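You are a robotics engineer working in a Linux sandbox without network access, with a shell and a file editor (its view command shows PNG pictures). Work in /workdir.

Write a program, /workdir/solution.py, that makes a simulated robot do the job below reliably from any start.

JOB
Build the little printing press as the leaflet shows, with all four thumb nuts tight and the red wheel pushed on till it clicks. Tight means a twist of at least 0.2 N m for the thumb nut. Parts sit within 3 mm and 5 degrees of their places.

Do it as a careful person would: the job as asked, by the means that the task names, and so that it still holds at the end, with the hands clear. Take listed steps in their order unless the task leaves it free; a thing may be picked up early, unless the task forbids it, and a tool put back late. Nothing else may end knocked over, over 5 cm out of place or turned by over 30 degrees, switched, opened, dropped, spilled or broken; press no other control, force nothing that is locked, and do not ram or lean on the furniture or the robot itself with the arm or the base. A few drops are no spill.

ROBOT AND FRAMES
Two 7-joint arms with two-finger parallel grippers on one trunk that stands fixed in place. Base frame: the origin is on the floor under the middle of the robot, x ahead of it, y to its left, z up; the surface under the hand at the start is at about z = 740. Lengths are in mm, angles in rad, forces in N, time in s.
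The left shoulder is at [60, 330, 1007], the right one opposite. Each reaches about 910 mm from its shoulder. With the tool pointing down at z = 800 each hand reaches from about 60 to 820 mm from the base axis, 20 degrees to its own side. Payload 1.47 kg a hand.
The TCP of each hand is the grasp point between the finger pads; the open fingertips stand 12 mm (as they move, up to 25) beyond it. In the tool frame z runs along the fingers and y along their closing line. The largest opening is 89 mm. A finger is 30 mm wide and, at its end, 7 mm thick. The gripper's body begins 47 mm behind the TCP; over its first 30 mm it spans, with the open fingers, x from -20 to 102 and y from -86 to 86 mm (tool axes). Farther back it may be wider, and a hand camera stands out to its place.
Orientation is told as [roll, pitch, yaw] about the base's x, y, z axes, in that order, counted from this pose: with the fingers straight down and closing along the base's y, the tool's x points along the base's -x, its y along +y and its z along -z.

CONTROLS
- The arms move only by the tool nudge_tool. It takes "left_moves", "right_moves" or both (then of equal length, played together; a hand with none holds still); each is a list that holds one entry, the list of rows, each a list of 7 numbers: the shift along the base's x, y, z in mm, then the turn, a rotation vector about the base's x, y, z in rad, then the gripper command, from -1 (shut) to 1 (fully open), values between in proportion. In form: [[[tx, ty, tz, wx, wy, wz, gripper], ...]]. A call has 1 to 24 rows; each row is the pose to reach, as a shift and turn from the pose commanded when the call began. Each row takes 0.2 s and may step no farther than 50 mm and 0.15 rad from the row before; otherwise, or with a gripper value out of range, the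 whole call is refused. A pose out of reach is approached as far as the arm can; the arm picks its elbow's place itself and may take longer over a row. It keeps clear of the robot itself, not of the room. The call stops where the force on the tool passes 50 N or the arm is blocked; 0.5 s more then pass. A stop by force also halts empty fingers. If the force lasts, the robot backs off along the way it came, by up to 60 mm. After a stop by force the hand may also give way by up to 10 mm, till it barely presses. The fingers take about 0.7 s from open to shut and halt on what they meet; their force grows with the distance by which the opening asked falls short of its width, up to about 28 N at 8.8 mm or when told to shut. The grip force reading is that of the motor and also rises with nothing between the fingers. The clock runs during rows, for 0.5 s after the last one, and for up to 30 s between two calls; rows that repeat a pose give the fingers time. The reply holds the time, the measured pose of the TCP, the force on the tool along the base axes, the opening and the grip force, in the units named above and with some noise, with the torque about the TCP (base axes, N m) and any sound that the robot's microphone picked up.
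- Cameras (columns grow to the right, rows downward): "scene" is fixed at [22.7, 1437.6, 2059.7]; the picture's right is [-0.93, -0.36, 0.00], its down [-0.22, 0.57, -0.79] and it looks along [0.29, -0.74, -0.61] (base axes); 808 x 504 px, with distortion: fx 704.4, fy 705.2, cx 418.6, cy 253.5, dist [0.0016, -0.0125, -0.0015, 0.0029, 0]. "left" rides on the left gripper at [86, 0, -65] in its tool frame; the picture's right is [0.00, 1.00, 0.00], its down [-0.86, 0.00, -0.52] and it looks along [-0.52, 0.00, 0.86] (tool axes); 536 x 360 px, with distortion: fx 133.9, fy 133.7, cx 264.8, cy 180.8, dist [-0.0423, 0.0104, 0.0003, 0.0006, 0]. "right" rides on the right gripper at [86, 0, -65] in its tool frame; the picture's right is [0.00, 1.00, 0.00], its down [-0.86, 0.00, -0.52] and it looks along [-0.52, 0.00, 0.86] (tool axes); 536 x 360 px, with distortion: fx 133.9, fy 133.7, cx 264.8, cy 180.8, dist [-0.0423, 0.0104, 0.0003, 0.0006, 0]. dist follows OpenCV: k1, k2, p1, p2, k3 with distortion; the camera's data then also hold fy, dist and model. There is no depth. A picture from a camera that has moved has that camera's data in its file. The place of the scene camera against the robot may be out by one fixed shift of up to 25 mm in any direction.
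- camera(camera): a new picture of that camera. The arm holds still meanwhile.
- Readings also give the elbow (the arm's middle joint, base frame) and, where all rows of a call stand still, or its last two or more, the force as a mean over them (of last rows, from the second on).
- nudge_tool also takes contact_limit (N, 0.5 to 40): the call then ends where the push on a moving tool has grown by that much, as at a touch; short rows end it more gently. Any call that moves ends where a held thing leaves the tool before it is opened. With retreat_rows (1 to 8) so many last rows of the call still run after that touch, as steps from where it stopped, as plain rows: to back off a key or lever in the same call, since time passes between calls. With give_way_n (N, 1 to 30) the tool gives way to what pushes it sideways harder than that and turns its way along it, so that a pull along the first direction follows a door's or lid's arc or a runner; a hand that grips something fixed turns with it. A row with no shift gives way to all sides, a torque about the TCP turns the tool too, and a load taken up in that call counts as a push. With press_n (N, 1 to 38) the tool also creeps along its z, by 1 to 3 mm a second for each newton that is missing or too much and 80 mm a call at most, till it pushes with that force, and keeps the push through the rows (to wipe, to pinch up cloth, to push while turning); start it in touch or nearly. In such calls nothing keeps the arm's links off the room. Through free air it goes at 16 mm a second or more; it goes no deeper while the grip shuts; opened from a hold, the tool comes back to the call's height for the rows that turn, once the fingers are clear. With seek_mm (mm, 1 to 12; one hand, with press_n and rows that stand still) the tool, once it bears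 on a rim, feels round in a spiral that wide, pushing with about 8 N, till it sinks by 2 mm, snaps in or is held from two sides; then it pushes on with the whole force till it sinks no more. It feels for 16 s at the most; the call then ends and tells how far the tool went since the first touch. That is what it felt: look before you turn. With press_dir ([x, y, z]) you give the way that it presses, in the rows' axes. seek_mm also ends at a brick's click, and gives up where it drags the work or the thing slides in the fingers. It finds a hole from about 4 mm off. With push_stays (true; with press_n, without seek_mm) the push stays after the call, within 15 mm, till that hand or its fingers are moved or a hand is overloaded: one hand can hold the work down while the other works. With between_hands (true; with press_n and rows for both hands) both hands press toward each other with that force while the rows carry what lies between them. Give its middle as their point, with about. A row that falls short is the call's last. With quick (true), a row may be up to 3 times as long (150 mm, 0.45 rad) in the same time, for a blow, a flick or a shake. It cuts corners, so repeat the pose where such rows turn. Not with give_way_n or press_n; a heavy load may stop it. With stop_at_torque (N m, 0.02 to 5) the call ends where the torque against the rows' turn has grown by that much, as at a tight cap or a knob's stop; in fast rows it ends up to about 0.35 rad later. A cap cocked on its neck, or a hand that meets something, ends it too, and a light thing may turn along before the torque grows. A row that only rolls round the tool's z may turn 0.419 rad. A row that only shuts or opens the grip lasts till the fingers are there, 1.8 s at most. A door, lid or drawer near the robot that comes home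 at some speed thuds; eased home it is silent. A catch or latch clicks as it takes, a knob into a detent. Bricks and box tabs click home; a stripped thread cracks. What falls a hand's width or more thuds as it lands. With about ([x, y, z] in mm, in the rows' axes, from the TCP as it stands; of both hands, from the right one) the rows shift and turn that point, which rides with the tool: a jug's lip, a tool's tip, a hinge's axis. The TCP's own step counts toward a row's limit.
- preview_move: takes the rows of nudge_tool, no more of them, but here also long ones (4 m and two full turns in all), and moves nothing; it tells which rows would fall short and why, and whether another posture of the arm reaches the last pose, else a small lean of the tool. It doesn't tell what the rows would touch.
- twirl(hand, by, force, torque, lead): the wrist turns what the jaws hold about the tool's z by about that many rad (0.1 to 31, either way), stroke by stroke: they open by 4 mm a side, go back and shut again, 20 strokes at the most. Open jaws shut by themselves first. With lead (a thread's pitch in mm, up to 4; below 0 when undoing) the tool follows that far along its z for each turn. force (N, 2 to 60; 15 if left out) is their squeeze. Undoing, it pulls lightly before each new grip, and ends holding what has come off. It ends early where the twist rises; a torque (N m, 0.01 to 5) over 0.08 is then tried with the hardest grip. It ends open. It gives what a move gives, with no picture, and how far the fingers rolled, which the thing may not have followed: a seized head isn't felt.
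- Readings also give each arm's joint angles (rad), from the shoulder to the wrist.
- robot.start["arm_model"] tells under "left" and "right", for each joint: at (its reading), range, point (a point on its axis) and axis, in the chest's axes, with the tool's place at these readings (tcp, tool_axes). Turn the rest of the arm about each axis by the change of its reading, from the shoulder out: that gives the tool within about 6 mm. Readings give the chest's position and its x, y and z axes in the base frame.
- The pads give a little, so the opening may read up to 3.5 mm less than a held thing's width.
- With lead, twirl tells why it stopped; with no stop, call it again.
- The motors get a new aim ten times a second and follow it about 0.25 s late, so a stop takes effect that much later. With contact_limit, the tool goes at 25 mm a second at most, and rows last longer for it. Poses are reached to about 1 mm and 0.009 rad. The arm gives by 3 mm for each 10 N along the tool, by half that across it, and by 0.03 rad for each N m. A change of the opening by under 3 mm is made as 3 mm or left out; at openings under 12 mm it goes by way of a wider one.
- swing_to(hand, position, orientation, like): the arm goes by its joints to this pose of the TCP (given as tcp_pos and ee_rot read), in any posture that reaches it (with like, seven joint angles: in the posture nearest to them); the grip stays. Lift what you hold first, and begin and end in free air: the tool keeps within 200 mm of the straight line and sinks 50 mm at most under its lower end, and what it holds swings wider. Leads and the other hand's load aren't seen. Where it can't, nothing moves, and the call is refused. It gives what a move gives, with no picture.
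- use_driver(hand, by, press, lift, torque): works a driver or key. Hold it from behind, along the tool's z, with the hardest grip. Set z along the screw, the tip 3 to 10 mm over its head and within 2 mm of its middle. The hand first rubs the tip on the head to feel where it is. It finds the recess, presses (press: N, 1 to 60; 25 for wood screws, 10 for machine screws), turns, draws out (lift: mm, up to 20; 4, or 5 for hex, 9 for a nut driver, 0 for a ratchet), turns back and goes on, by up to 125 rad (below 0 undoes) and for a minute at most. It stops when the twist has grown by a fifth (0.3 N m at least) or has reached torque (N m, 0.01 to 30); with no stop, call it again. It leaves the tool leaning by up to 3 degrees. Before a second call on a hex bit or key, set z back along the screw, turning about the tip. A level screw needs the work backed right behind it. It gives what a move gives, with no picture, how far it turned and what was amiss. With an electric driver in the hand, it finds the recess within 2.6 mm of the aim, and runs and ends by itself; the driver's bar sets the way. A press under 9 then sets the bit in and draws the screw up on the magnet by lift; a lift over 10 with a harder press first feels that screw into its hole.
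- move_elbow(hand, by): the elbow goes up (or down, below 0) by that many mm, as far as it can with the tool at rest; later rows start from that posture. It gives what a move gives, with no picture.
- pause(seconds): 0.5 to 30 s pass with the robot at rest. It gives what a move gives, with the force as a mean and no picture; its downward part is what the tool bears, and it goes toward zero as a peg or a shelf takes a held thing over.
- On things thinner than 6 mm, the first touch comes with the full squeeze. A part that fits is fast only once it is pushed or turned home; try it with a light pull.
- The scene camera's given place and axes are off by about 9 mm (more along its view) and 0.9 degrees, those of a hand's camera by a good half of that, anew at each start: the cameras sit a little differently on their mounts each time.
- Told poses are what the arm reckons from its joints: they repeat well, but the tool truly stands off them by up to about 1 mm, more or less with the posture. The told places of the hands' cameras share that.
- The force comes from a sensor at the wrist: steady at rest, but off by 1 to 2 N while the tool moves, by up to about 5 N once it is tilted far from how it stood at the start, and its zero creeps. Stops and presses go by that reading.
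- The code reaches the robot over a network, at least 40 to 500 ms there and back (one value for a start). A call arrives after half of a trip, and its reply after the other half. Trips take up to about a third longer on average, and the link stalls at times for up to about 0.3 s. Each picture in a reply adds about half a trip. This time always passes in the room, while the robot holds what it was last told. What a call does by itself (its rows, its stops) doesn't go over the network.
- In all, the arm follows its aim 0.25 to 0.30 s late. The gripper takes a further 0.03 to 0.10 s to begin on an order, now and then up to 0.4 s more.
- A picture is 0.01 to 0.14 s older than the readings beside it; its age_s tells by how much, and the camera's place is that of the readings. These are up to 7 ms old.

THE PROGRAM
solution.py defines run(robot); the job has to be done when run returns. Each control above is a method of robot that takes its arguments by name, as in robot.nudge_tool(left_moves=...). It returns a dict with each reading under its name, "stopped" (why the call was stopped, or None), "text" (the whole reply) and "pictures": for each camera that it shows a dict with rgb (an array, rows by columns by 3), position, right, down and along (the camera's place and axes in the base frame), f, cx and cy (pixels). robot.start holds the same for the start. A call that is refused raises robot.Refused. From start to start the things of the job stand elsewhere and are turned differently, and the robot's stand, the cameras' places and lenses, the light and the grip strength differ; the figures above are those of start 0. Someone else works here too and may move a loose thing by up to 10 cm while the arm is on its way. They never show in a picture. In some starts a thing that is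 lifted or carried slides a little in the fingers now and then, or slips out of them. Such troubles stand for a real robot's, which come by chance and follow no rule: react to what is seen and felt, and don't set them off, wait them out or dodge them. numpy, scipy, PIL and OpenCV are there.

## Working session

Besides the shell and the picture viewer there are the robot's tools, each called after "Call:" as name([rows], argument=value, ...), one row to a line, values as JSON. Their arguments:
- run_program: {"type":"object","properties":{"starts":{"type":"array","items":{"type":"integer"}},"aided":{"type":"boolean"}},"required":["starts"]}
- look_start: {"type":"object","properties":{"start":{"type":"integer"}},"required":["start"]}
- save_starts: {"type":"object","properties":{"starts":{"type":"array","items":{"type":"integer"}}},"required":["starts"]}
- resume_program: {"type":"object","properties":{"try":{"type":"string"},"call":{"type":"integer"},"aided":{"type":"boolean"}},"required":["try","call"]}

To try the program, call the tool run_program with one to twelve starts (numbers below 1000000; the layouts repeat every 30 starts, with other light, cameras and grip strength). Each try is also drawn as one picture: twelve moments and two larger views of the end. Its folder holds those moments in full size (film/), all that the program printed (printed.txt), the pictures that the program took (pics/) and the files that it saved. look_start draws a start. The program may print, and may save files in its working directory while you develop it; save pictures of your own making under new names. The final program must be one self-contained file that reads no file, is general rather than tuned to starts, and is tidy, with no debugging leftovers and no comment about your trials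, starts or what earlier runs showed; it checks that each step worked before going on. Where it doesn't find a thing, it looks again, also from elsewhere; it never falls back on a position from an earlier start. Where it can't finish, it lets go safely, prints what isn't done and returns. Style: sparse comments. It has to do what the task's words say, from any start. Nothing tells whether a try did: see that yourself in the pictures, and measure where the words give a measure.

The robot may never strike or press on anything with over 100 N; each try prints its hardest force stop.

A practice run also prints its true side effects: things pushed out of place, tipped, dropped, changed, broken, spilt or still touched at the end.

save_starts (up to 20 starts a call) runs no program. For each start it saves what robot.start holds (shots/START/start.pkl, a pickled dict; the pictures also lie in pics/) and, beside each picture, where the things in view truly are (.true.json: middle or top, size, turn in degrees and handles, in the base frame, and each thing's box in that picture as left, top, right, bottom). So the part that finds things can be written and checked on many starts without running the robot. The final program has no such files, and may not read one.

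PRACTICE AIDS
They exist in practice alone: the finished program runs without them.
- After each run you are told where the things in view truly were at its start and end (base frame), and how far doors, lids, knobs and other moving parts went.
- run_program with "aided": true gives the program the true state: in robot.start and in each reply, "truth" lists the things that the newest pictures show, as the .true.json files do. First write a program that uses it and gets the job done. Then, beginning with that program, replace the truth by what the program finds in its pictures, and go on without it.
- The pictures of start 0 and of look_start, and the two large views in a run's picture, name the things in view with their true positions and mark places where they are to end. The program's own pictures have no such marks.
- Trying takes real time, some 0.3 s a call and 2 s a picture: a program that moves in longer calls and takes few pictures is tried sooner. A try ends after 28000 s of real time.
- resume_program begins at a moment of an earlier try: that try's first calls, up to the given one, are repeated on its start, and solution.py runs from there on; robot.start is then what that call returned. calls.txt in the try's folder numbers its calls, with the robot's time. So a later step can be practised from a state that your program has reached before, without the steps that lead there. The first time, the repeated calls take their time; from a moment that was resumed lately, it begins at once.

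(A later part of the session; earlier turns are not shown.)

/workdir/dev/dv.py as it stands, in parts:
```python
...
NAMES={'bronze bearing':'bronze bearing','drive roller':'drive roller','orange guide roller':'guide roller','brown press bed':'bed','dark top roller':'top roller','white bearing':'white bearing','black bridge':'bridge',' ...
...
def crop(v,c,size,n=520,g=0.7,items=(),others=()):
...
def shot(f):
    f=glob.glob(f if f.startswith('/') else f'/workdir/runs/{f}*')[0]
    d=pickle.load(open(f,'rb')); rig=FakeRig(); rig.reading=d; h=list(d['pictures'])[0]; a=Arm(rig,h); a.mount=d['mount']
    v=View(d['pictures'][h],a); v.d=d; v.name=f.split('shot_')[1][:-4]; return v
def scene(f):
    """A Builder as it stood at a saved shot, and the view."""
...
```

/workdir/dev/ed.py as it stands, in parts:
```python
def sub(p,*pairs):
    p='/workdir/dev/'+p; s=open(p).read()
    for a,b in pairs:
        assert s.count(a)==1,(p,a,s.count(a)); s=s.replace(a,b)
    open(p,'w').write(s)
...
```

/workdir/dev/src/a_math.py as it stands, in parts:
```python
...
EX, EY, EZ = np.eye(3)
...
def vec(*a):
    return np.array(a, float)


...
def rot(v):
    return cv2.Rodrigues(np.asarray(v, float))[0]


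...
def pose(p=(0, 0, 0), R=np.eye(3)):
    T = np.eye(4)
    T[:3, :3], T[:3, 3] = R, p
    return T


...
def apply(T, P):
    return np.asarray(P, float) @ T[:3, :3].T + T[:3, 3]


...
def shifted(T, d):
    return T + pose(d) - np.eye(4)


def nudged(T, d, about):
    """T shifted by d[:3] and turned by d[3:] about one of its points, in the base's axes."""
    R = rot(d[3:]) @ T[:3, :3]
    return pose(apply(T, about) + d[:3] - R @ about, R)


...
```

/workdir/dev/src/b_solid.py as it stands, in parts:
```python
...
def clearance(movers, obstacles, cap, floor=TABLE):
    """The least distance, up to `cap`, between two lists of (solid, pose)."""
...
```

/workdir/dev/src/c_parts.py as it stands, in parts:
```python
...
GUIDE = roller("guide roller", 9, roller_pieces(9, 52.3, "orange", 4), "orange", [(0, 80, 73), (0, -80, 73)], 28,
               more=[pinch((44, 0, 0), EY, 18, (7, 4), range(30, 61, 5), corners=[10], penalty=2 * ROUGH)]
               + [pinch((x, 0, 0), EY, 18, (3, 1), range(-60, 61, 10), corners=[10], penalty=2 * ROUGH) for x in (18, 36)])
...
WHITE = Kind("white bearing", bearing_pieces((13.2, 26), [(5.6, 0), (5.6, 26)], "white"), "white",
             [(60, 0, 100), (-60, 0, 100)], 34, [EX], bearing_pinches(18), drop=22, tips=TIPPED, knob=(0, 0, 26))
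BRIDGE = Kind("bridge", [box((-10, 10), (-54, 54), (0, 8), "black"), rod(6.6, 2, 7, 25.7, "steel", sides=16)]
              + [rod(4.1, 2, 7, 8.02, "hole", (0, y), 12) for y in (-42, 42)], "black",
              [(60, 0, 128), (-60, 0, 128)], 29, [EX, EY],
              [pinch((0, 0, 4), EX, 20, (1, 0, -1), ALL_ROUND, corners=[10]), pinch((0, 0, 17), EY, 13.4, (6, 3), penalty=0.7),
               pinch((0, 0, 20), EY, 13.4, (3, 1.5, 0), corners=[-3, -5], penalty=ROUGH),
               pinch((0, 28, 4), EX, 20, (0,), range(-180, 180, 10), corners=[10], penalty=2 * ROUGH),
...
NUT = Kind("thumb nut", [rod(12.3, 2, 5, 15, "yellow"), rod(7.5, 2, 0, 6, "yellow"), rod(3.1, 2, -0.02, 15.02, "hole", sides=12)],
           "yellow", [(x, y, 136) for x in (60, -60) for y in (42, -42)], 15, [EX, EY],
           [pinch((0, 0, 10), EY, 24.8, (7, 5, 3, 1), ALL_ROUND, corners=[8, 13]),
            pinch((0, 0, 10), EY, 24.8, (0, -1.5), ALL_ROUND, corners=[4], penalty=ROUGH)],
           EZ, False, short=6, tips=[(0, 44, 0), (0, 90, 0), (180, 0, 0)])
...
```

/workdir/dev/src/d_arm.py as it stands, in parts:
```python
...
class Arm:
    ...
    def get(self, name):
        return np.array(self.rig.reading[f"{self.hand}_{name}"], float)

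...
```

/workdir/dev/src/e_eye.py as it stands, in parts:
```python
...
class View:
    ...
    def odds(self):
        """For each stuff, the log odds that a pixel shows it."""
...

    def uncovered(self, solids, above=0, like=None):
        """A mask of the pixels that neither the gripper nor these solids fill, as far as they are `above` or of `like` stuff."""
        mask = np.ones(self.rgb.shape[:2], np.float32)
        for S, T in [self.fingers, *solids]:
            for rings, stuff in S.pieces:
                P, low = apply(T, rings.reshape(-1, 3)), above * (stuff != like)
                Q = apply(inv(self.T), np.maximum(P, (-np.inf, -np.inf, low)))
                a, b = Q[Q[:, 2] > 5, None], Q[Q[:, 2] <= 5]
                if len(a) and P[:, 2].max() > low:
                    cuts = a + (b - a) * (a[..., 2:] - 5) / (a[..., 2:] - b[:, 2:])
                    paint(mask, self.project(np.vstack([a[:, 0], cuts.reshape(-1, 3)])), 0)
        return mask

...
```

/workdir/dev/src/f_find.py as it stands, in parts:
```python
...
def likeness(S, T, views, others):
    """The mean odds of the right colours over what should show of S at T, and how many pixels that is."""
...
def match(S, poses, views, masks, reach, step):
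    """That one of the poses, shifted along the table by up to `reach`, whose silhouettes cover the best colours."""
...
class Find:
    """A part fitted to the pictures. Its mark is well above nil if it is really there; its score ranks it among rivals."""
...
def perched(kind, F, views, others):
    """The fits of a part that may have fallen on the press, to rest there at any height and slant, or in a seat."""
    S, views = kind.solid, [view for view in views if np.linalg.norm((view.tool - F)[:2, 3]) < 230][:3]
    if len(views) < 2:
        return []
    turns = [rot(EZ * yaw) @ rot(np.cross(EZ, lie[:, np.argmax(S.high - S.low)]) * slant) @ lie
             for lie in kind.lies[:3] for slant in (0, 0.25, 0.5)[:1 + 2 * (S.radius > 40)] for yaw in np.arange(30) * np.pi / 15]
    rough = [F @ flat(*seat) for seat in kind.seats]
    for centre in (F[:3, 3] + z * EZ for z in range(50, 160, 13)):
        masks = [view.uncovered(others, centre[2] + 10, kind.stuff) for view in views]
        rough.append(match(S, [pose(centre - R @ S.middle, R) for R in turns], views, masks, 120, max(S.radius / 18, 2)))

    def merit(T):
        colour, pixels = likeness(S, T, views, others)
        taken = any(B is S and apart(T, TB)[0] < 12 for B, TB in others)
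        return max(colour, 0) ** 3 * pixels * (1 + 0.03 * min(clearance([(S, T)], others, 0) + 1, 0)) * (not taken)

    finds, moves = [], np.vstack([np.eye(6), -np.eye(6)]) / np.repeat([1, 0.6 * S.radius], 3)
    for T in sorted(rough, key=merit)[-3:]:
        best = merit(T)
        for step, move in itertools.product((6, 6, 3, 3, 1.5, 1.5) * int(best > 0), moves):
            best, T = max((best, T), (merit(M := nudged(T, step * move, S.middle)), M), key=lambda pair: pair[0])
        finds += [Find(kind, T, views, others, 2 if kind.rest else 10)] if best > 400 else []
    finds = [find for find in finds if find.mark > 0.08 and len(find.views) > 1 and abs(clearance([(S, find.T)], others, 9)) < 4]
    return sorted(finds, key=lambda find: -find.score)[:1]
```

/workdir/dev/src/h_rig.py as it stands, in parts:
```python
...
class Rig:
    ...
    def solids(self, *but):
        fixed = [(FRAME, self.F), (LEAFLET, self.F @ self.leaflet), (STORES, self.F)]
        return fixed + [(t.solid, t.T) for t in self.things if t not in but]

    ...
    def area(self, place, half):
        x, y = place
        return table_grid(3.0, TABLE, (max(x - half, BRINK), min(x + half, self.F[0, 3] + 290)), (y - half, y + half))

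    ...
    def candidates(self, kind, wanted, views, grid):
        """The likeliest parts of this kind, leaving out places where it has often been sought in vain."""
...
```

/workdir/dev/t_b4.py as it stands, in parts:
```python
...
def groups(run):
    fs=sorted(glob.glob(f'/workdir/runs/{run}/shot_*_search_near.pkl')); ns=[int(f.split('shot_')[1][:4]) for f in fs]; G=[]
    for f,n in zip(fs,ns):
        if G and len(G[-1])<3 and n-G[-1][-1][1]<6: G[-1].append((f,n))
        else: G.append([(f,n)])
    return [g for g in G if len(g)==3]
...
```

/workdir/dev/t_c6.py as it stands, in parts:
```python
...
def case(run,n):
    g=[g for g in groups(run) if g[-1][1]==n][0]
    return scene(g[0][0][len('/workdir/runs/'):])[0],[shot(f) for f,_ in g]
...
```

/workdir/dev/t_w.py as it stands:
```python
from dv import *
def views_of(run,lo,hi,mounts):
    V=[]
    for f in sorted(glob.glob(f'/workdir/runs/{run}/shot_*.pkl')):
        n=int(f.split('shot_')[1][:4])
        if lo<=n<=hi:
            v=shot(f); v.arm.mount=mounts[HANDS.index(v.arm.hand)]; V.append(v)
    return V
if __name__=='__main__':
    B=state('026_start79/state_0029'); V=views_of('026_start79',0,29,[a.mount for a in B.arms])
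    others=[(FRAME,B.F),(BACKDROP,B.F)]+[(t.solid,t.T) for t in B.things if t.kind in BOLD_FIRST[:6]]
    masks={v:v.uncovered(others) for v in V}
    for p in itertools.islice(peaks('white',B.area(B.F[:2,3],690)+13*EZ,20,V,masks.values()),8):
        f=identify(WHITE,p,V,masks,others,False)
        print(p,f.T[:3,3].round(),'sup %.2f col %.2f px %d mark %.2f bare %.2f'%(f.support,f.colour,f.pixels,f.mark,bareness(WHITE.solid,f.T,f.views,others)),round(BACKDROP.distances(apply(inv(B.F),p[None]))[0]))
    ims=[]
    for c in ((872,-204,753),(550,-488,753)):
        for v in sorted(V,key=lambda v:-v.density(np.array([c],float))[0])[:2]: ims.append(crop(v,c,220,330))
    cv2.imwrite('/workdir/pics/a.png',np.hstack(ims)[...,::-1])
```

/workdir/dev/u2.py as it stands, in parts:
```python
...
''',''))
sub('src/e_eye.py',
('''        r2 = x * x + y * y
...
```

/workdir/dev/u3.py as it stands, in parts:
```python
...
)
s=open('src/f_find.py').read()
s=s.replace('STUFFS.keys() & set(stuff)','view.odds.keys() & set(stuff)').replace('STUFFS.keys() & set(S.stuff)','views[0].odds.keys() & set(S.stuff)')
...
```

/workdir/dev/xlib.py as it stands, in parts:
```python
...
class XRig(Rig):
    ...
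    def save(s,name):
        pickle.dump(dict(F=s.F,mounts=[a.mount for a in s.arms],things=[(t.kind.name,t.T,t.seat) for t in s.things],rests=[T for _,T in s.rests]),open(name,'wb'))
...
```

View /tmp/a.png

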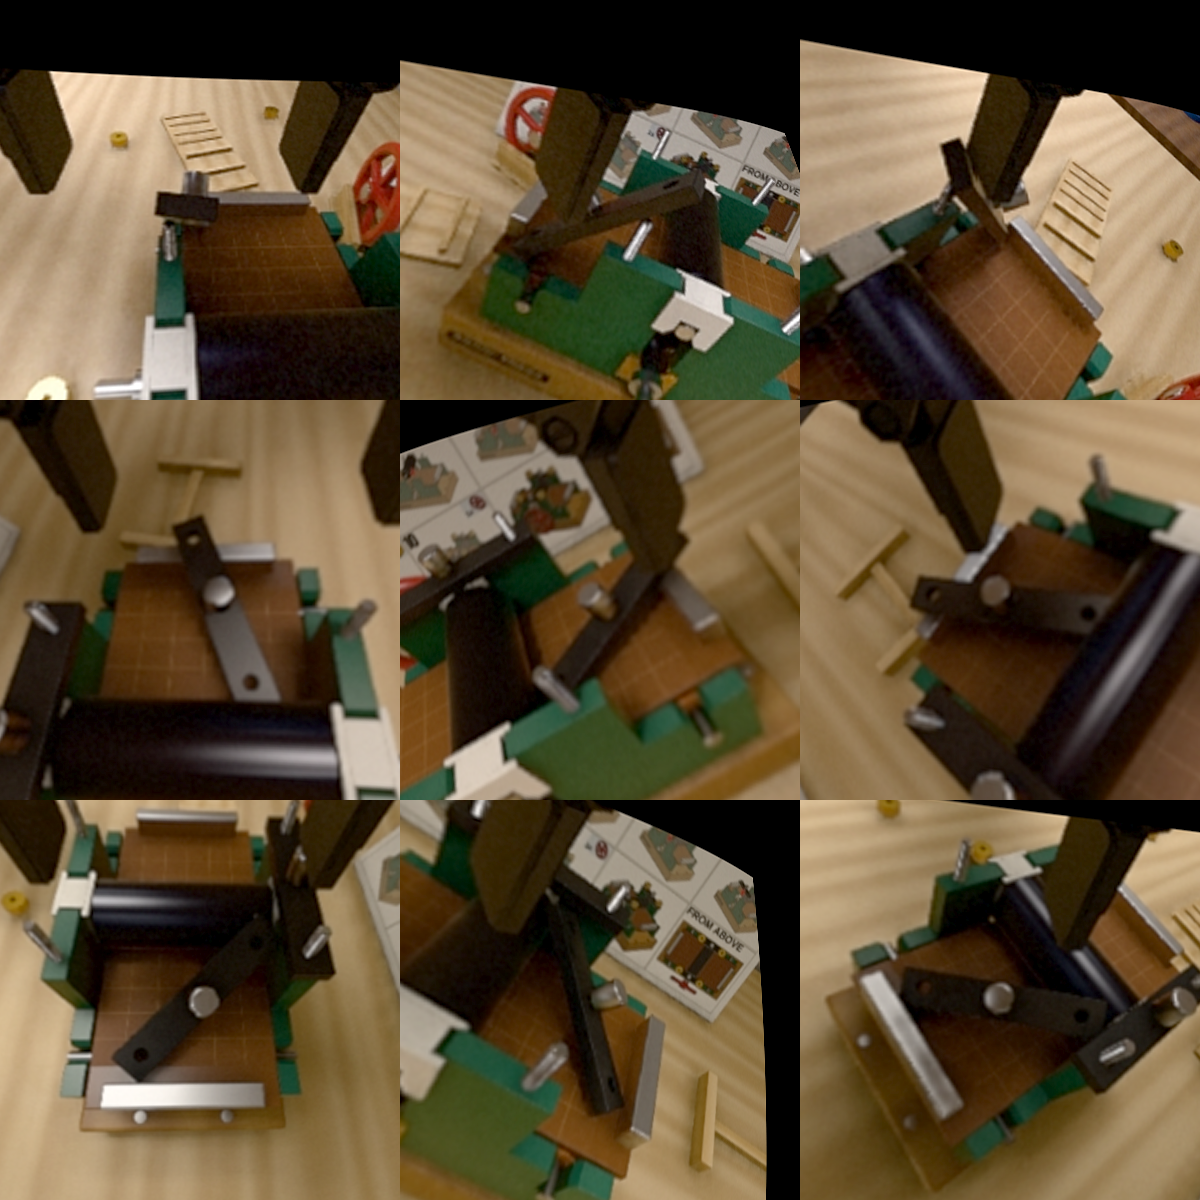

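```bash
cd /workdir/dev; export OMP_NUM_THREADS=1 OPENBLAS_NUM_THREADS=1; cat t_c6.py; cat t_c8.py; cat > t_d5.py <<'E'
from dv import *
from PIL import Image
ims=[]
for run,n,c in (('046_start1126','0355',(605,166,881)),('046_start1114','0339',(651,-67,851)),('046_start1098','0453',(659,-59,858))):
    fs=sorted(glob.glob(f'/workdir/runs/{run}/shot_*'))
    fs=[f for f in fs if f.split('shot_')[1][:4]<=n][-3:]
    vs=[shot(f) for f in fs]; print([t for t in vs[-1].d['truth'] if 'bridge' in t['name']])
    row=[]
    for v in vs:
        o=v.odds['black']; v.rgb=np.dstack([np.clip(o/3,0,1),np.clip(v.odds['rubber']/3,0,1)*0.6,np.clip(-o/3,0,1)]).astype(np.float32); row.append(crop(v,vec(*c),200,400,1))
    ims.append(np.hstack(row))
Image.fromarray(np.vstack(ims)).save('/tmp/a.png')
E
python t_d5.py
```

```text
from dv import *
from t_b4 import groups
CASES=[('045_start1137',123,(622,-80,830),GUIDE),('045_start1100',125,(684,-64,816),GUIDE),('045_start1143',160,(647,-50,829),GUIDE),('045_start1118',296,(631,-98,862),BRIDGE),('045_start1129',269,(663,-14,841),WHITE)]
def case(run,n):
    g=[g for g in groups(run) if g[-1][1]==n][0]
    return scene(g[0][0][len('/workdir/runs/'):])[0],[shot(f) for f,_ in g]
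if __name__=='__main__':
    rows=[]
    for run,n,c,k in CASES:
        B,V=case(run,n); rows.append(np.vstack([crop(v,c,190,300) for v in V]))
    cv2.imwrite('/tmp/a.png',np.hstack(rows)[...,::-1])
from t_c6 import *
for run,n,c,k in CASES+[('045_start1126',292,(615,50,841),WHITE),('045_start1126',319,(632,55,841),WHITE)]:
    B,V=case(run,n); t0=time.time(); ts=B.candidates(k,1,V,B.area(np.array(c[:2]),300))
    print(run,round(time.time()-t0,1),[((t.middle-c).round(),np.degrees(np.arccos(t.T[2,2])).round()) for t in ts],[(round(f.mark,2),(apply(f.T,k.solid.middle)-c).round()) for f in perched(k,B.F,V,B.solids())], [graspable(B.arms,t,B.obstacles(t)) for t in ts])
[{'name': 'black bridge', 'centre': [605.0, 166.0, 881.0], 'size': [108.0, 20.0, 26.0], 'yaw': -100.0, 'tilt': 49, 'foot_top_z': [831.0, 931.0]}, {'name': 'black bridge', 'centre': [560.0, -378.0, 753.0], 'size': [108.0, 20.0, 26.0], 'yaw': 68.0, 'tilt': 0, 'foot_top_z': [740.0, 766.0]}]
[{'name': 'black bridge', 'centre': [651.0, -67.0, 851.0], 'size': [108.0, 20.0, 26.0], 'yaw': 115.0, 'tilt': 11, 'foot_top_z': [828.0, 874.0]}, {'name': 'black bridge', 'centre': [709.0, 1.0, 881.0], 'size': [108.0, 20.0, 26.0], 'yaw': 90.0, 'tilt': 0, 'foot_top_z': [868.0, 894.0]}]
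[{'name': 'black bridge', 'centre': [659.0, -59.0, 858.0], 'size': [108.0, 20.0, 26.0], 'yaw': -137.0, 'tilt': 28, 'foot_top_z': [828.0, 887.0]}, {'name': 'black bridge', 'centre': [710.0, 0.0, 881.0], 'size': [108.0, 20.0, 26.0], 'yaw': -90.0, 'tilt': 0, 'foot_top_z': [868.0, 894.0]}]
```

View /tmp/a.png

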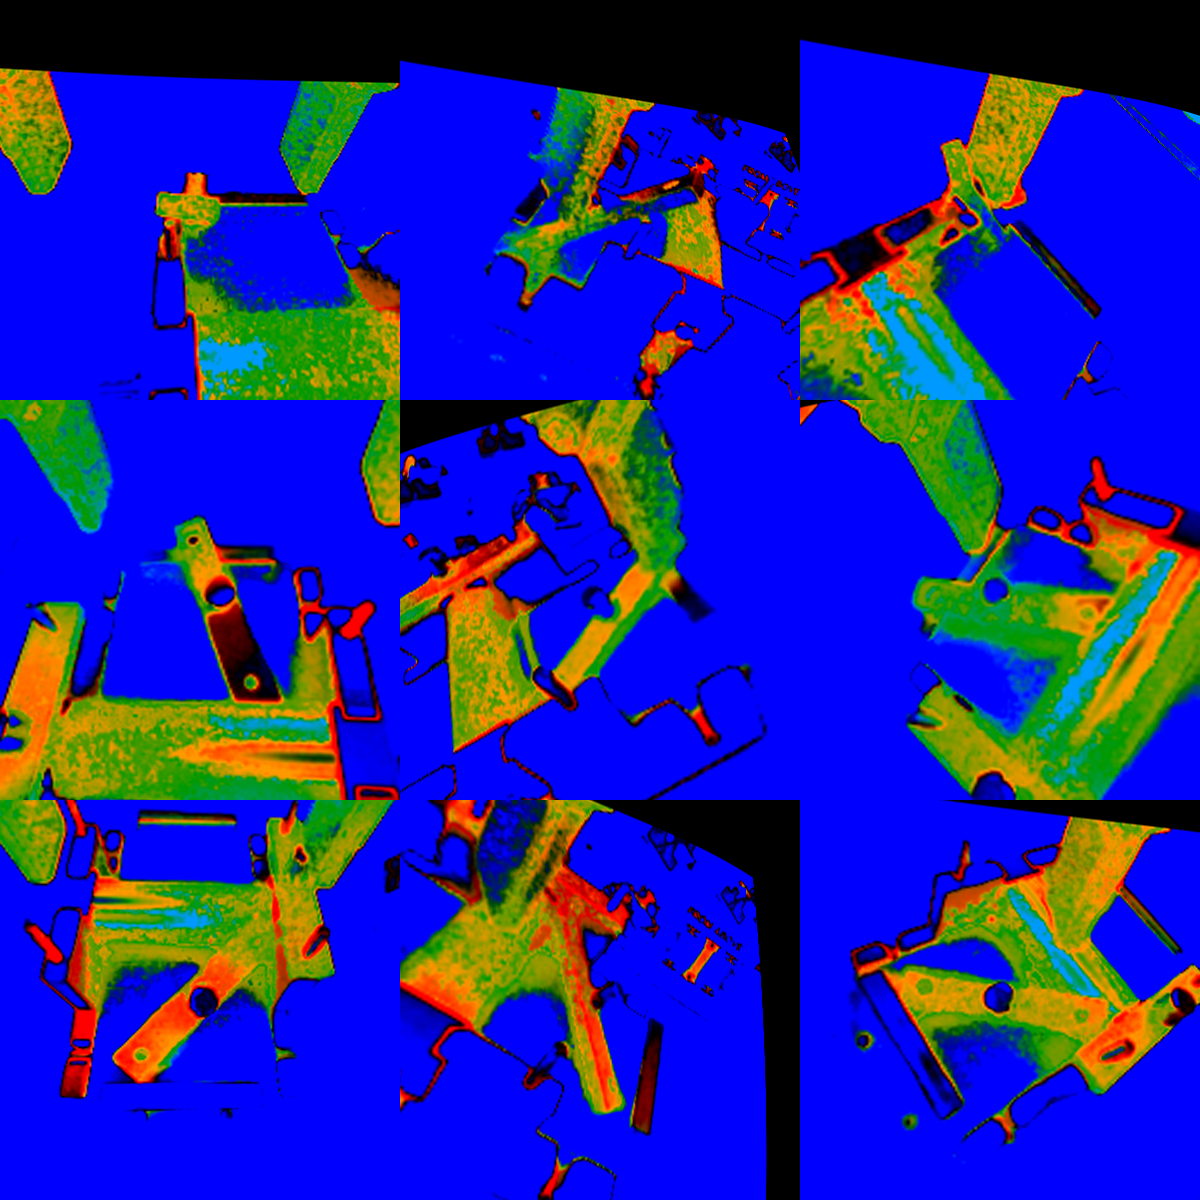

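```bash
cd /workdir/dev; export OMP_NUM_THREADS=1 OPENBLAS_NUM_THREADS=1; cat > t_d6.py <<'E'
from t_c6 import *
C=[('046_start1126',355,(605,166,881),-100,49),('046_start1114',339,(651,-67,851),115,11),('046_start1098',453,(659,-59,858),-137,28),('045_start1118',296,(631,-98,862),None,None)]
S=BRIDGE.solid
def truepose(c,yaw,tilt,V,others):
    best=None
    for s in (1,-1):
        R=rot(EZ*np.radians(yaw+90))@rot(EX*np.radians(s*tilt))
        T0=pose(-R@S.middle,R); P=apply(T0,S.corners)
        for T in (shifted(T0,vec(*c)),shifted(T0,vec(*c)-(P.min(0)+P.max(0))/2)):
            l=likeness(S,T,V,others)
            if best is None or l[0]>best[0][0]: best=(l,T)
    return best
if __name__=='__main__':
  for run,n,c,yaw,tilt in C:
    B,V=case(run,n); others=B.solids(); F=B.F; kind=BRIDGE; views=V
    print('==',run)
    if yaw is not None:
        l,T=truepose(c,yaw,tilt,V,others); f=Find(BRIDGE,T,V,others,10); print('true',np.round(l,2),apply(T,S.middle),'find',round(f.mark,2),round(f.support,2),round(f.colour,2),apply(f.T,S.middle),clearance([(S,f.T)],others,9))
    turns = [rot(EZ * yaw) @ rot(np.cross(EZ, lie[:, np.argmax(S.high - S.low)]) * slant) @ lie
             for lie in kind.lies[:3] for slant in (0, 0.25, 0.5)[:1 + 2 * (S.radius > 40)] for yaw in np.arange(30) * np.pi / 15]
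    for centre in (F[:3, 3] + z * EZ for z in range(50, 160, 13)):
        masks = [view.uncovered(others, centre[2] + 10, kind.stuff) for view in views]
        T=match(S, [pose(centre - R @ S.middle, R) for R in turns], views, masks, 120, max(S.radius / 18, 2))
        print(apply(T,S.middle).round(),T[:3,1],T[:3,2],np.round(likeness(S,T,V,others),2),round(clearance([(S, T)], others, 0),1))
E
python t_d6.py
```

```text
== 046_start1126
true [   0.54 2219.53] [605. 166. 881.] find -0.23 0.23 0.45 [606.17 165.37 881.61] -0.333071713309522
[722.  38. 790.] [ 0.    0.88 -0.48] [1. 0. 0.] [-1.63 31.49] -12.8
[634. 104. 803.] [-0.87 -0.09 -0.48] [-0.01  0.99 -0.17] [1. 0.] -17.5
[616. 182. 816.] [ 0.76 -0.44 -0.48] [-0.57 -0.8  -0.17] [ -0.06 567.67] -8.6
[609. 163. 829.] [-0.21  0.98  0.  ] [ 0.96  0.2  -0.19] [   0.06 2014.66] -9.3
[609. 160. 842.] [0. 1. 0.] [ 0.98  0.   -0.19] [   0.34 2193.37] -4.4
[609. 147. 855.] [0. 1. 0.] [ 0.98  0.   -0.19] [   0.48 2706.03] -3.9
[613. 138. 868.] [ 0.    0.97 -0.25] [ 0.98 -0.05 -0.18] [   0.08 4158.37] -0.2
[609. 135. 881.] [-0.21  0.98  0.  ] [0.98 0.21 0.  ] [   0.19 4672.71] 0
[606. 129. 894.] [-0.21  0.98  0.  ] [0. 0. 1.] [   0.21 6094.57] -0.1
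== 046_start1114
true [   0.31 3205.31] [651. -67. 851.] find -0.2 0.21 0.71 [649.75 -68.11 848.21] -2.984159907230426
[ 668. -109.  790.] [0.99 0.1  0.  ] [ 0.1  -0.98 -0.19] [2.25 6.18] -5.4
[624.  29. 803.] [-0.83 -0.27 -0.48] [-0.31  0.95  0.  ] [ -3.   286.17] -10.4
[637.  64. 816.] [ 0.84 -0.48 -0.25] [ 0.21 -0.12  0.97] [ -0.79 280.76] -6.7
[624. -46. 829.] [ 0.41 -0.91  0.  ] [-0.9  -0.4  -0.19] [   0.87 1956.78] -13.1
[637. -74. 842.] [ 0.41 -0.91  0.  ] [-0.91 -0.41  0.  ] [   0.86 2611.43] -4.0
[624. -34. 855.] [ 0.65 -0.59 -0.48] [ 0.36 -0.32  0.88] [   0.77 3863.46] -8.3
[656.   1. 868.] [ 0.96  0.1  -0.25] [0.25 0.03 0.97] [   0.63 2864.22] -12.6
[659.   1. 881.] [-0.99 -0.1   0.  ] [0. 0. 1.] [   0.84 5602.23] -3.8
[659.   4. 894.] [-0.99 -0.1   0.  ] [0. 0. 1.] [   0.69 6843.76] -4.6
== 046_start1098
true [   1.81 5181.6 ] [659. -59. 858.] find -0.09 0.12 1.69 [662.78 -58.77 856.57] -3.916335835474097
[ 634. -100.  790.] [ 0.83  0.27 -0.48] [ 0.22 -0.96 -0.17] [ -0.73 148.66] -19.4
[619.  26. 803.] [ 0.65  0.59 -0.48] [ 0.59 -0.79 -0.17] [  1.8  109.74] -9.7
[625.  16. 816.] [ 0.84  0.48 -0.25] [ 0.45 -0.87 -0.18] [  2.46 126.87] -12.3
[666. -53. 829.] [ 0.57  0.78 -0.25] [ 0.81 -0.59  0.  ] [   1.43 2682.3 ] -12.2
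[653. -46. 842.] [-0.72 -0.65 -0.25] [-0.62  0.76 -0.18] [   2.   4220.37] -3.4
[656. -53. 855.] [-0.76 -0.44 -0.48] [-0.42 -0.24  0.88] [   1.63 4813.33] -3.9
[656. -53. 868.] [ 0.92  0.3  -0.25] [ 0.26 -0.95 -0.18] [   0.73 4647.19] -3.4
[647.  -9. 881.] [-0.84  0.48 -0.25] [-0.21  0.12  0.97] [   0.93 3504.8 ] -9.1
[659. -31. 894.] [-0.99  0.1   0.  ] [0. 0. 1.] [   0.78 5284.37] -2.8
== 045_start1118
[716. -96. 790.] [-0.2   0.95 -0.25] [0.98 0.21 0.  ] [1.5  8.64] -12.0
[ 625. -137.  803.] [-0.99 -0.1   0.  ] [-0.1   0.99  0.  ] [ 2.03 96.91] -12.5
[ 619. -137.  816.] [-0.96 -0.1  -0.25] [-0.06  0.98 -0.18] [  1.62 174.23] -13.9
[ 628. -109.  829.] [ 0.2  -0.95 -0.25] [-0.97 -0.16 -0.18] [   2.06 2147.98] -13.2
[ 631. -109.  842.] [0. 1. 0.] [0. 0. 1.] [   2.   2494.93] -9.1
[631. -96. 855.] [ 0.    0.97 -0.25] [0.   0.25 0.97] [   2.32 3187.37] -12.7
[628. -99. 868.] [ 0.36  0.8  -0.48] [0.19 0.44 0.88] [   1.68 4169.35] 0
[ 653. -137.  881.] [-0.99  0.1   0.  ] [0. 0. 1.] [   1.23 4303.63] -3.8
[ 647. -131.  894.] [-0.99 -0.1   0.  ] [0. 0. 1.] [   0.89 4827.64] 0
```

```bash
cd /workdir/dev; export OMP_NUM_THREADS=1 OPENBLAS_NUM_THREADS=1; sed -n 13,28p src/e0_colours.py | cut -c1-170; cat > t_d7.py <<'E'
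from t_d6 import *
from PIL import Image
ims=[]
for run,n,c,yaw,tilt in C:
    B,V=case(run,n); others=B.solids(); F=B.F; kind=BRIDGE; views=V
    for v in V: v.odds['black']=np.maximum(v.odds['black'],v.odds['rubber']-0.5)
    print('==',run)
    if yaw is not None:
        l,T=truepose(c,yaw,tilt,V,others); f=Find(BRIDGE,T,V,others,10); print('true',np.round(l,2),apply(T,S.middle),'find',round(f.mark,2),round(f.support,2),round(f.colour,2),apply(f.T,S.middle),clearance([(S,f.T)],others,9))
        ims.append(np.hstack([crop(v,vec(*c),160,400,items=[(S,f.T)],others=others) for v in V]))
    print([(round(f.mark,2),(apply(f.T,S.middle)-c).round()) for f in perched(BRIDGE,B.F,V,B.solids())])
Image.fromarray(np.vstack(ims)).save('/tmp/a.png')
E
python t_d7.py
```

```text
    [-1.76, 1.18, -0.64, 0.53, 0.31, 1.98, 0.03, 0.42, 1.28, 0.62, 2.79],
])
STUFFS = {
    "table": [-1.94, -0.13, -2.63, 2.47, -0.14, 3.89, -0.81, 3.85, -3.56, 6.65, -1.61, -2.17],
    "wood": [0.13, 1.59, 1.00, 2.80, -0.52, -0.11, 1.32, -4.83, 0.10, 0.78, 3.46, -2.07],
    "green": [0.50, -1.38, -1.44, -4.64, 0.52, 0.59, 3.71, 1.02, -1.31, -2.36, -0.00, 0.10],
    "red": [-0.29, 0.73, 1.99, 4.84, -1.61, -0.14, -3.44, 0.50, 0.54, 1.21, -0.98, -0.89],
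    "orange": [-3.19, -5.56, -0.23, -1.51, -0.81, 2.94, 3.49, -0.43, -1.73, -0.02, -3.05, 1.52],
    "brown": [-3.74, -5.40, 0.06, 2.69, 0.10, 0.68, -1.46, -3.13, -2.52, -3.26, 3.20, 0.27],
    "yellow": [2.76, 2.12, 2.32, -3.20, 0.95, 1.42, 5.26, 2.65, 1.09, 1.37, 0.46, -0.13],
    "bronze": [0.51, -0.14, 1.17, -0.35, 1.22, 3.73, 4.44, -1.70, -1.20, -0.67, 0.50, 1.08],
    "white": [0.06, 3.87, -1.14, 2.24, 1.33, 0.26, -2.27, -0.14, 1.46, -1.52, -1.88, -0.27],
    "steel": [-0.69, -0.10, 1.18, 0.97, -0.29, -1.66, -3.87, 0.59, 1.97, -1.76, 2.65, 0.58],
    "black": [3.68, 3.33, -1.34, -4.52, 0.33, -3.93, -2.26, 2.06, 4.20, -0.36, -1.57, -1.82],
    "rubber": [2.20, 1.11, -0.91, -1.83, -1.13, -7.64, -4.15, -0.45, 0.94, -0.02, -1.20, 3.97],
}
== 046_start1126
true [   1.41 2219.53] [605. 166. 881.] find 0.0 0.25 1.54 [603.88 165.4  881.48] -1.0991935906163945
[]
== 046_start1114
true [   1.15 3205.31] [651. -67. 851.] find -0.01 0.23 1.52 [649.73 -68.07 848.43] -2.9698063734780913
[]
== 046_start1098
true [   2.16 5181.6 ] [659. -59. 858.] find -0.07 0.13 2.14 [662.92 -58.58 856.21] -3.5720655111426076
[]
== 045_start1118
[]
```

View /tmp/a.png

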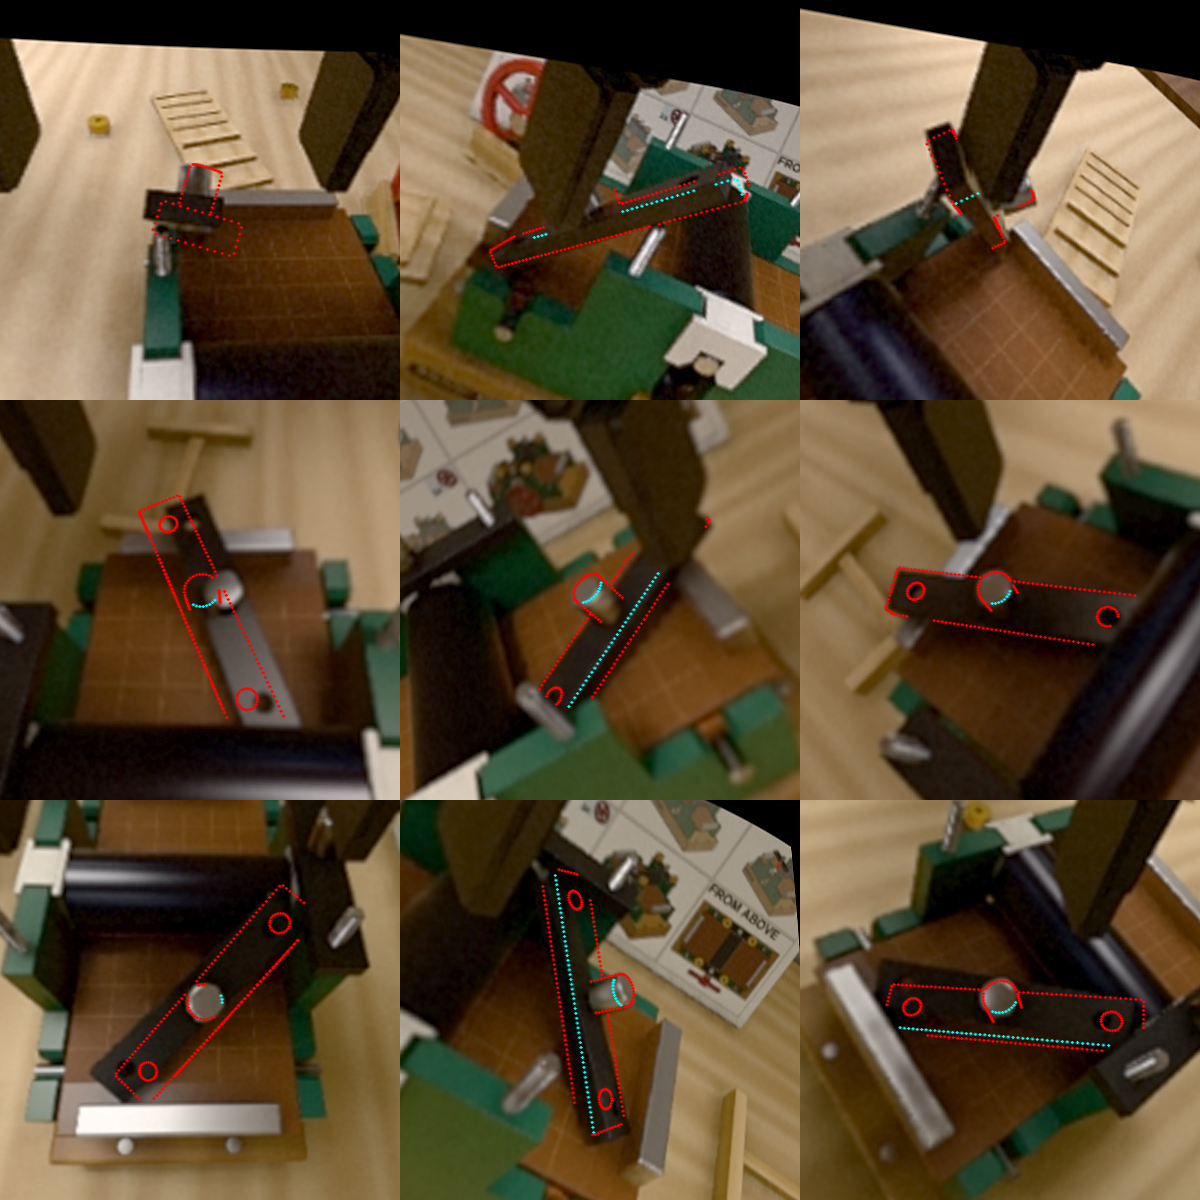

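```bash
cd /workdir/dev; export OMP_NUM_THREADS=1 OPENBLAS_NUM_THREADS=1; cat > t_d8.py <<'E'
from t_d6 import *
from PIL import Image
ims=[]
def hop(kind,f,V,others,n=30,seed=0):
    rng=np.random.default_rng(seed); S=kind.solid
    for k in range(n):
        d=rng.normal(size=6)*np.repeat([3,0.13],3)
        g=Find(kind,nudged(f.T,d,S.middle),V,others,10)
        if g.score>f.score: f=g
    return f
if __name__=='__main__':
  for run,n,c,yaw,tilt in C[:3]:
    B,V=case(run,n); others=B.solids(); F=B.F; kind=BRIDGE; views=V
    if len(sys.argv)>1:
      for v in V: v.odds['black']=np.maximum(v.odds['black'],v.odds['rubber']-0.5)
    l,T=truepose(c,yaw,tilt,V,others); f=Find(BRIDGE,T,V,others,10); t0=time.time(); f=hop(BRIDGE,f,V,others)
    print(run,round(time.time()-t0),'find',round(f.mark,2),round(f.support,2),round(f.colour,2),apply(f.T,S.middle),clearance([(S,f.T)],others,9))
    ims.append(np.hstack([crop(v,vec(*c),160,400,items=[(S,f.T)],others=others) for v in V]))
  Image.fromarray(np.vstack(ims)).save('/tmp/a.png')
E
python t_d8.py; python t_d8.py 1
```

```text
046_start1126 3 find -0.06 0.28 1.04 [602.4  169.21 878.22] -0.8895723898376318
046_start1114 3 find -0.17 0.23 0.77 [649.33 -68.23 847.46] -3.6500959523606067
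046_start1098 4 find 0.08 0.28 2.3 [659.22 -58.4  857.48] -0.37233783619016236
046_start1126 3 find 0.16 0.36 1.87 [601.97 169.63 878.46] -0.5693571357675467
046_start1114 3 find 0.02 0.25 1.6 [649.31 -68.24 847.57] -3.5948445216986897
046_start1098 3 find 0.09 0.29 2.56 [659.23 -58.4  857.44] -0.39419624744436277
```

View /tmp/a.png

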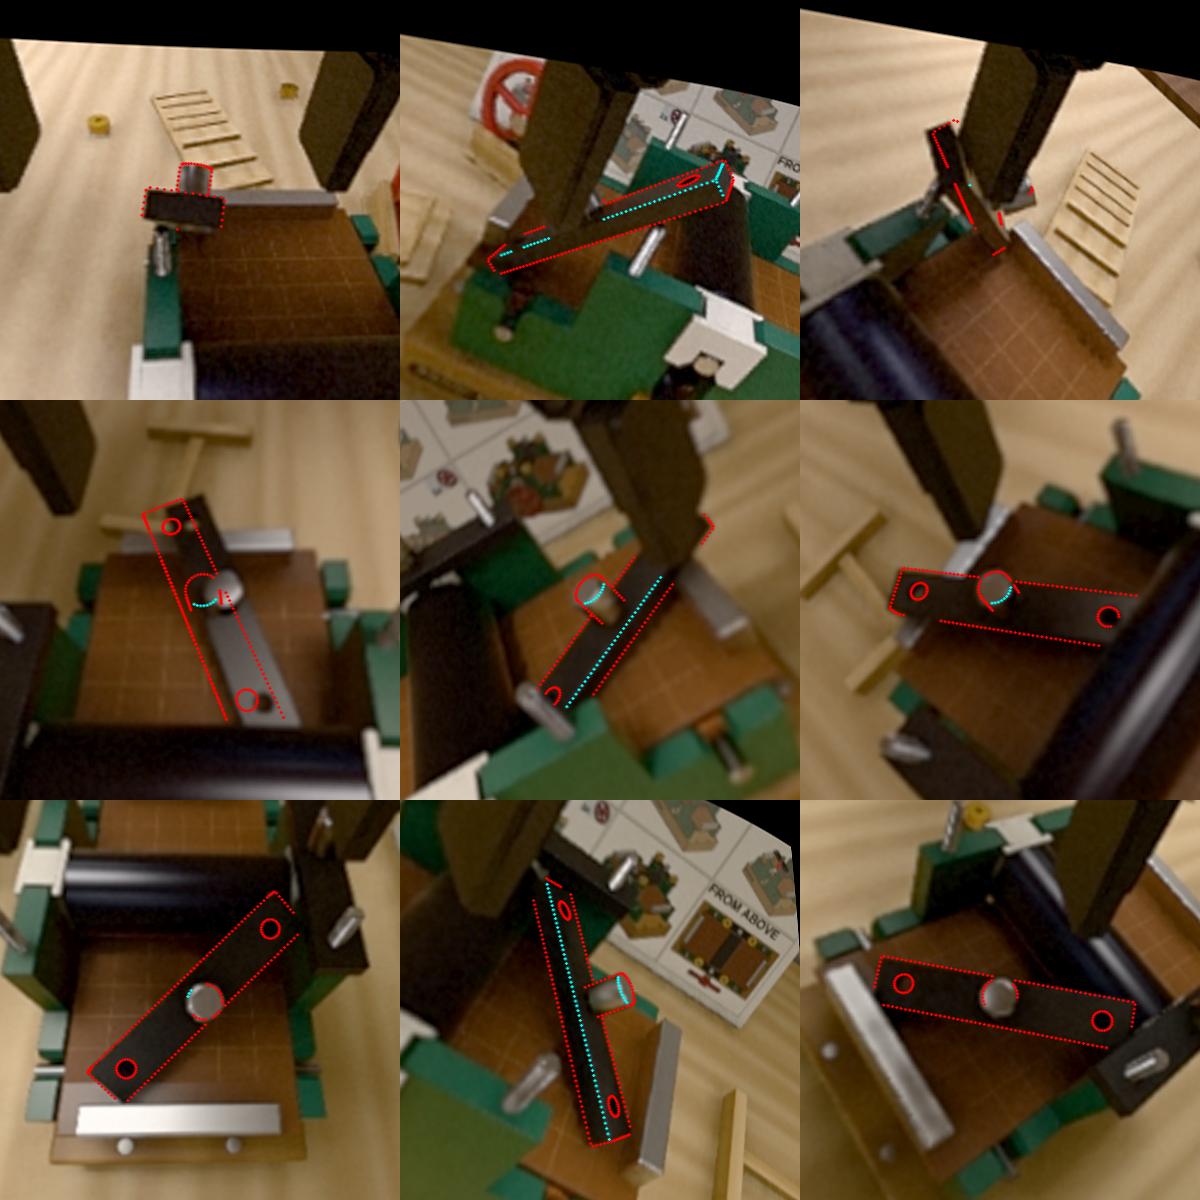

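```bash
cd /workdir/dev; export OMP_NUM_THREADS=1 OPENBLAS_NUM_THREADS=1; cp -r src src_old10; cat ed.py; python - <<'E'
from ed import *
sub('src/e_eye.py',("low = apply(T, rings.reshape(-1, 3)), above * (stuff != like)","low = apply(T, rings.reshape(-1, 3)), above * (stuff not in (like, \"rubber\"))"),
("""    def uncovered(self, solids""","""    def mind_shade(self):
        \"\"\"In the shade of the press a bridge is as dark as rubber.\"\"\"
        self.odds["black"] = np.maximum(self.odds["black"], self.odds["rubber"] - 0.5)

    def uncovered(self, solids"""))
sub('src/f_find.py',("for slant in (0, 0.25, 0.5)[:1 + 2 * (S.radius > 40)]","for slant in (0, 0.25, 0.5, 0.8)[:1 + 3 * (S.radius > 40)]"),
("""        finds += [Find(kind, T, views, others, 2 if kind.rest else 10)] if best > 400 else []
""","""        if best > 400:
            find = Find(kind, T, views, others, doubt)
            for jolt in jolts if find.mark < 0.3 else ():
                find = max(find, Find(kind, nudged(find.T, jolt, S.middle), views, others, doubt), key=lambda find: find.score)
            finds.append(find)
"""),
("""    for T in sorted(rough, key=merit)[-3:]:
""","""    jolts, doubt = np.random.default_rng(0).normal(size=(24, 6)) * np.repeat([3, 0.13], 3), 2 if kind.rest else 10
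    for T in sorted(rough, key=merit)[-3:]:
"""))
E
cat > t_d9.py <<'E'
from t_d6 import *
for run,n,c,yaw,tilt in C+[('046_start1114',373,(656,-66,851),0,0),('046_start1114',446,(656,-66,851),0,0),('046_start1098',488,(659,-59,858),0,0),('046_start1098',532,(663,-84,838),0,0)]:
    B,V=case(run,n); t0=time.time()
    for v in V: v.mind_shade()
    B.things=[t for t in B.things if not(t.kind is BRIDGE and t.seat is None and t.floor>770)]
    print(run,n,[(round(f.mark,2),round(f.support,2),(apply(f.T,S.middle)-c).round()) for f in perched(BRIDGE,B.F,V,B.solids())],round(time.time()-t0),[(t.middle-c).round() for t in B.candidates(BRIDGE,1,V,B.area(np.array(c[:2]),300))])
E
python t_d9.py
```

```text
def sub(p,*pairs):
    p='/workdir/dev/'+p; s=open(p).read()
    for a,b in pairs:
        assert s.count(a)==1,(p,a,s.count(a)); s=s.replace(a,b)
    open(p,'w').write(s)
def swap(p,a,b,new):
    p='/workdir/dev/'+p; s=open(p).read(); i=s.index(a); j=s.index(b,i) if b else len(s); open(p,'w').write(s[:i]+new+s[j:])
046_start1126 355 [] 16 []
046_start1114 339 [] 17 []
046_start1098 453 [(0.09, 0.29, array([ 0.,  1., -1.]))] 17 [array([ 0.,  1., -1.])]
045_start1118 296 [(0.12, 0.32, array([-1., -1., -1.]))] 17 [array([-1., -1., -1.])]
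046_start1114 373 [(0.19, 0.39, array([-1., -0., -0.]))] 17 [array([-1., -0., -0.])]
046_start1114 446 [(0.19, 0.39, array([-1., -0., -0.]))] 18 [array([-1., -0., -0.])]
046_start1098 488 [(0.15, 0.35, array([ 9.,  2., -8.]))] 18 [array([ 9.,  2., -8.])]
046_start1098 532 [(0.29, 0.49, array([2., 3., 2.]))] 16 [array([2., 3., 2.])]
```

```bash
cd /workdir/dev; export OMP_NUM_THREADS=1 OPENBLAS_NUM_THREADS=1; cat t_b4.py | head -20; cat > t_d10.py <<'E'
from t_c6 import *
runs=sorted(glob.glob('/workdir/runs/04[56]_start*'))[int(sys.argv[1])::2]
for r in runs:
    run=r.split('/')[-1]; cnt=0
    for g in groups(run)[::-1]:
        if len(g)<3: continue
        B=scene(g[0][0][len('/workdir/runs/'):])[0]; V=[shot(f) for f,_ in g]
        if sum(np.linalg.norm((v.tool-B.F)[:2,3])<230 for v in V)<3: continue
        truth=[t for v in V for t in v.d.get('truth',[])]
        cnt+=1
        if cnt not in (1,3): continue
        for v in V: v.mind_shade()
        for k in (GUIDE,WHITE,BRIDGE,NUT):
            for f in perched(k,B.F,V,B.solids()):
                c=apply(f.T,k.solid.middle); d=min([np.linalg.norm(c-t['centre']) for t in truth if NAMES.get(t['name'])==k.name]+[999])
                print(run,g[-1][1],k.name,round(f.mark,2),round(f.support,2),round(f.colour,2),(c-B.F[:3,3]).round(),'OK' if d<14 else 'FALSE',round(d),flush=True)
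    print(run,'groups',cnt,flush=True)
E
(timeout 560 python t_d10.py 0 > o0.txt &  timeout 560 python t_d10.py 1 > o1.txt; wait); cat o0.txt o1.txt
```

```text
from t_w import *
def groups(run):
    fs=sorted(glob.glob(f'/workdir/runs/{run}/shot_*_search_near.pkl')); ns=[int(f.split('shot_')[1][:4]) for f in fs]; G=[]
    for f,n in zip(fs,ns):
        if G and len(G[-1])<3 and n-G[-1][-1][1]<6: G[-1].append((f,n))
        else: G.append([(f,n)])
    return [g for g in G if len(g)==3]
def cases(pat='043'):
    for run in sorted(r.split('/')[-1] for r in glob.glob(f'/workdir/runs/{pat}*')):
        for g in groups(run):
            B,a,v=scene(g[0][0][len('/workdir/runs/'):]); V=[shot(f) for f,n in g]
            if np.linalg.norm(v.tool[:2,3]-B.F[:2,3])>160: continue
            tr={tuple(t['centre']):t for w in V for t in w.d.get('truth',[]) if t['name']=='bronze bearing' and t['centre'][2]>780}
            B.things=[t for t in B.things if t.kind is not BRONZE or t.middle[2]<770]
            yield run,g[0][1],B,V,list(tr.values())
if __name__=='__main__':
    ims=[]
    for run,n,B,V,tr in cases():
        g=apply(B.F,table_grid(1.25,49,(-75,75),(-130,130)))
        ims.append(np.vstack([(np.clip(v.sample(v.rgb,v.pixels(g)),0,1)**0.7*255).astype(np.uint8) for v in V]))
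045_start1098 groups 28
045_start1118 groups 3
045_start1126 319 white bearing 0.4 0.6 2.41 [-18. -45. 101.] OK 1
045_start1126 144 guide roller 0.35 0.55 2.62 [30. 91. 47.] OK 3
045_start1126 groups 3
045_start1137 123 guide roller 0.33 0.53 2.55 [-28.  20.  89.] OK 1
045_start1137 groups 1
046_start1084 543 thumb nut 0.56 0.76 2.37 [-4. 59. 98.] OK 4
046_start1084 groups 6
046_start1100 1992 guide roller 0.32 0.52 2.61 [-3. 70. 59.] OK 1
046_start1100 1980 guide roller 0.34 0.54 2.62 [-2. 70. 58.] OK 1
046_start1100 groups 27
046_start1114 480 bridge 0.21 0.41 1.86 [  6. -67. 111.] OK 1
046_start1114 373 bridge 0.19 0.39 2.24 [  6. -67. 111.] OK 1
046_start1114 groups 6
046_start1126 166 guide roller 0.43 0.63 2.68 [  20. -105.   48.] OK 1
046_start1126 groups 3
046_start1137 1032 guide roller 0.32 0.52 2.45 [-26.  37.  75.] OK 3
046_start1137 1020 guide roller 0.34 0.54 2.51 [-25.  37.  75.] OK 2
046_start1137 groups 35
045_start1100 281 guide roller 0.36 0.56 2.73 [34. 36. 76.] OK 1
045_start1100 143 guide roller 0.37 0.57 2.72 [35. 35. 75.] OK 2
045_start1100 groups 6
045_start1122 358 thumb nut 0.57 0.77 2.64 [-48.  75. 100.] OK 4
045_start1122 250 white bearing 0.54 0.74 2.05 [ -5.  45. 101.] OK 1
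045_start1122 groups 4
045_start1129 groups 28
045_start1143 276 guide roller 0.42 0.62 2.58 [-2. 50. 89.] OK 2
045_start1143 groups 2
046_start1098 1125 thumb nut 0.59 0.79 2.32 [20. 55. 99.] OK 4
046_start1098 945 bridge 0.33 0.53 2.42 [ 13. -84.  98.] OK 1
046_start1098 groups 23
046_start1111 154 guide roller 0.32 0.52 2.55 [-38. 100.  47.] OK 2
046_start1111 groups 3
046_start1118 400 thumb nut 0.29 0.57 1.36 [  9.  84. 102.] OK 4
046_start1118 145 guide roller 0.41 0.61 2.54 [44. 98. 48.] OK 1
046_start1118 groups 5
046_start1129 groups 5
046_start1143 1087 guide roller 0.33 0.53 2.3 [-33.  40.  74.] OK 1
046_start1143 1075 guide roller 0.34 0.54 2.29 [-33.  40.  74.] OK 1
046_start1143 groups 27
```

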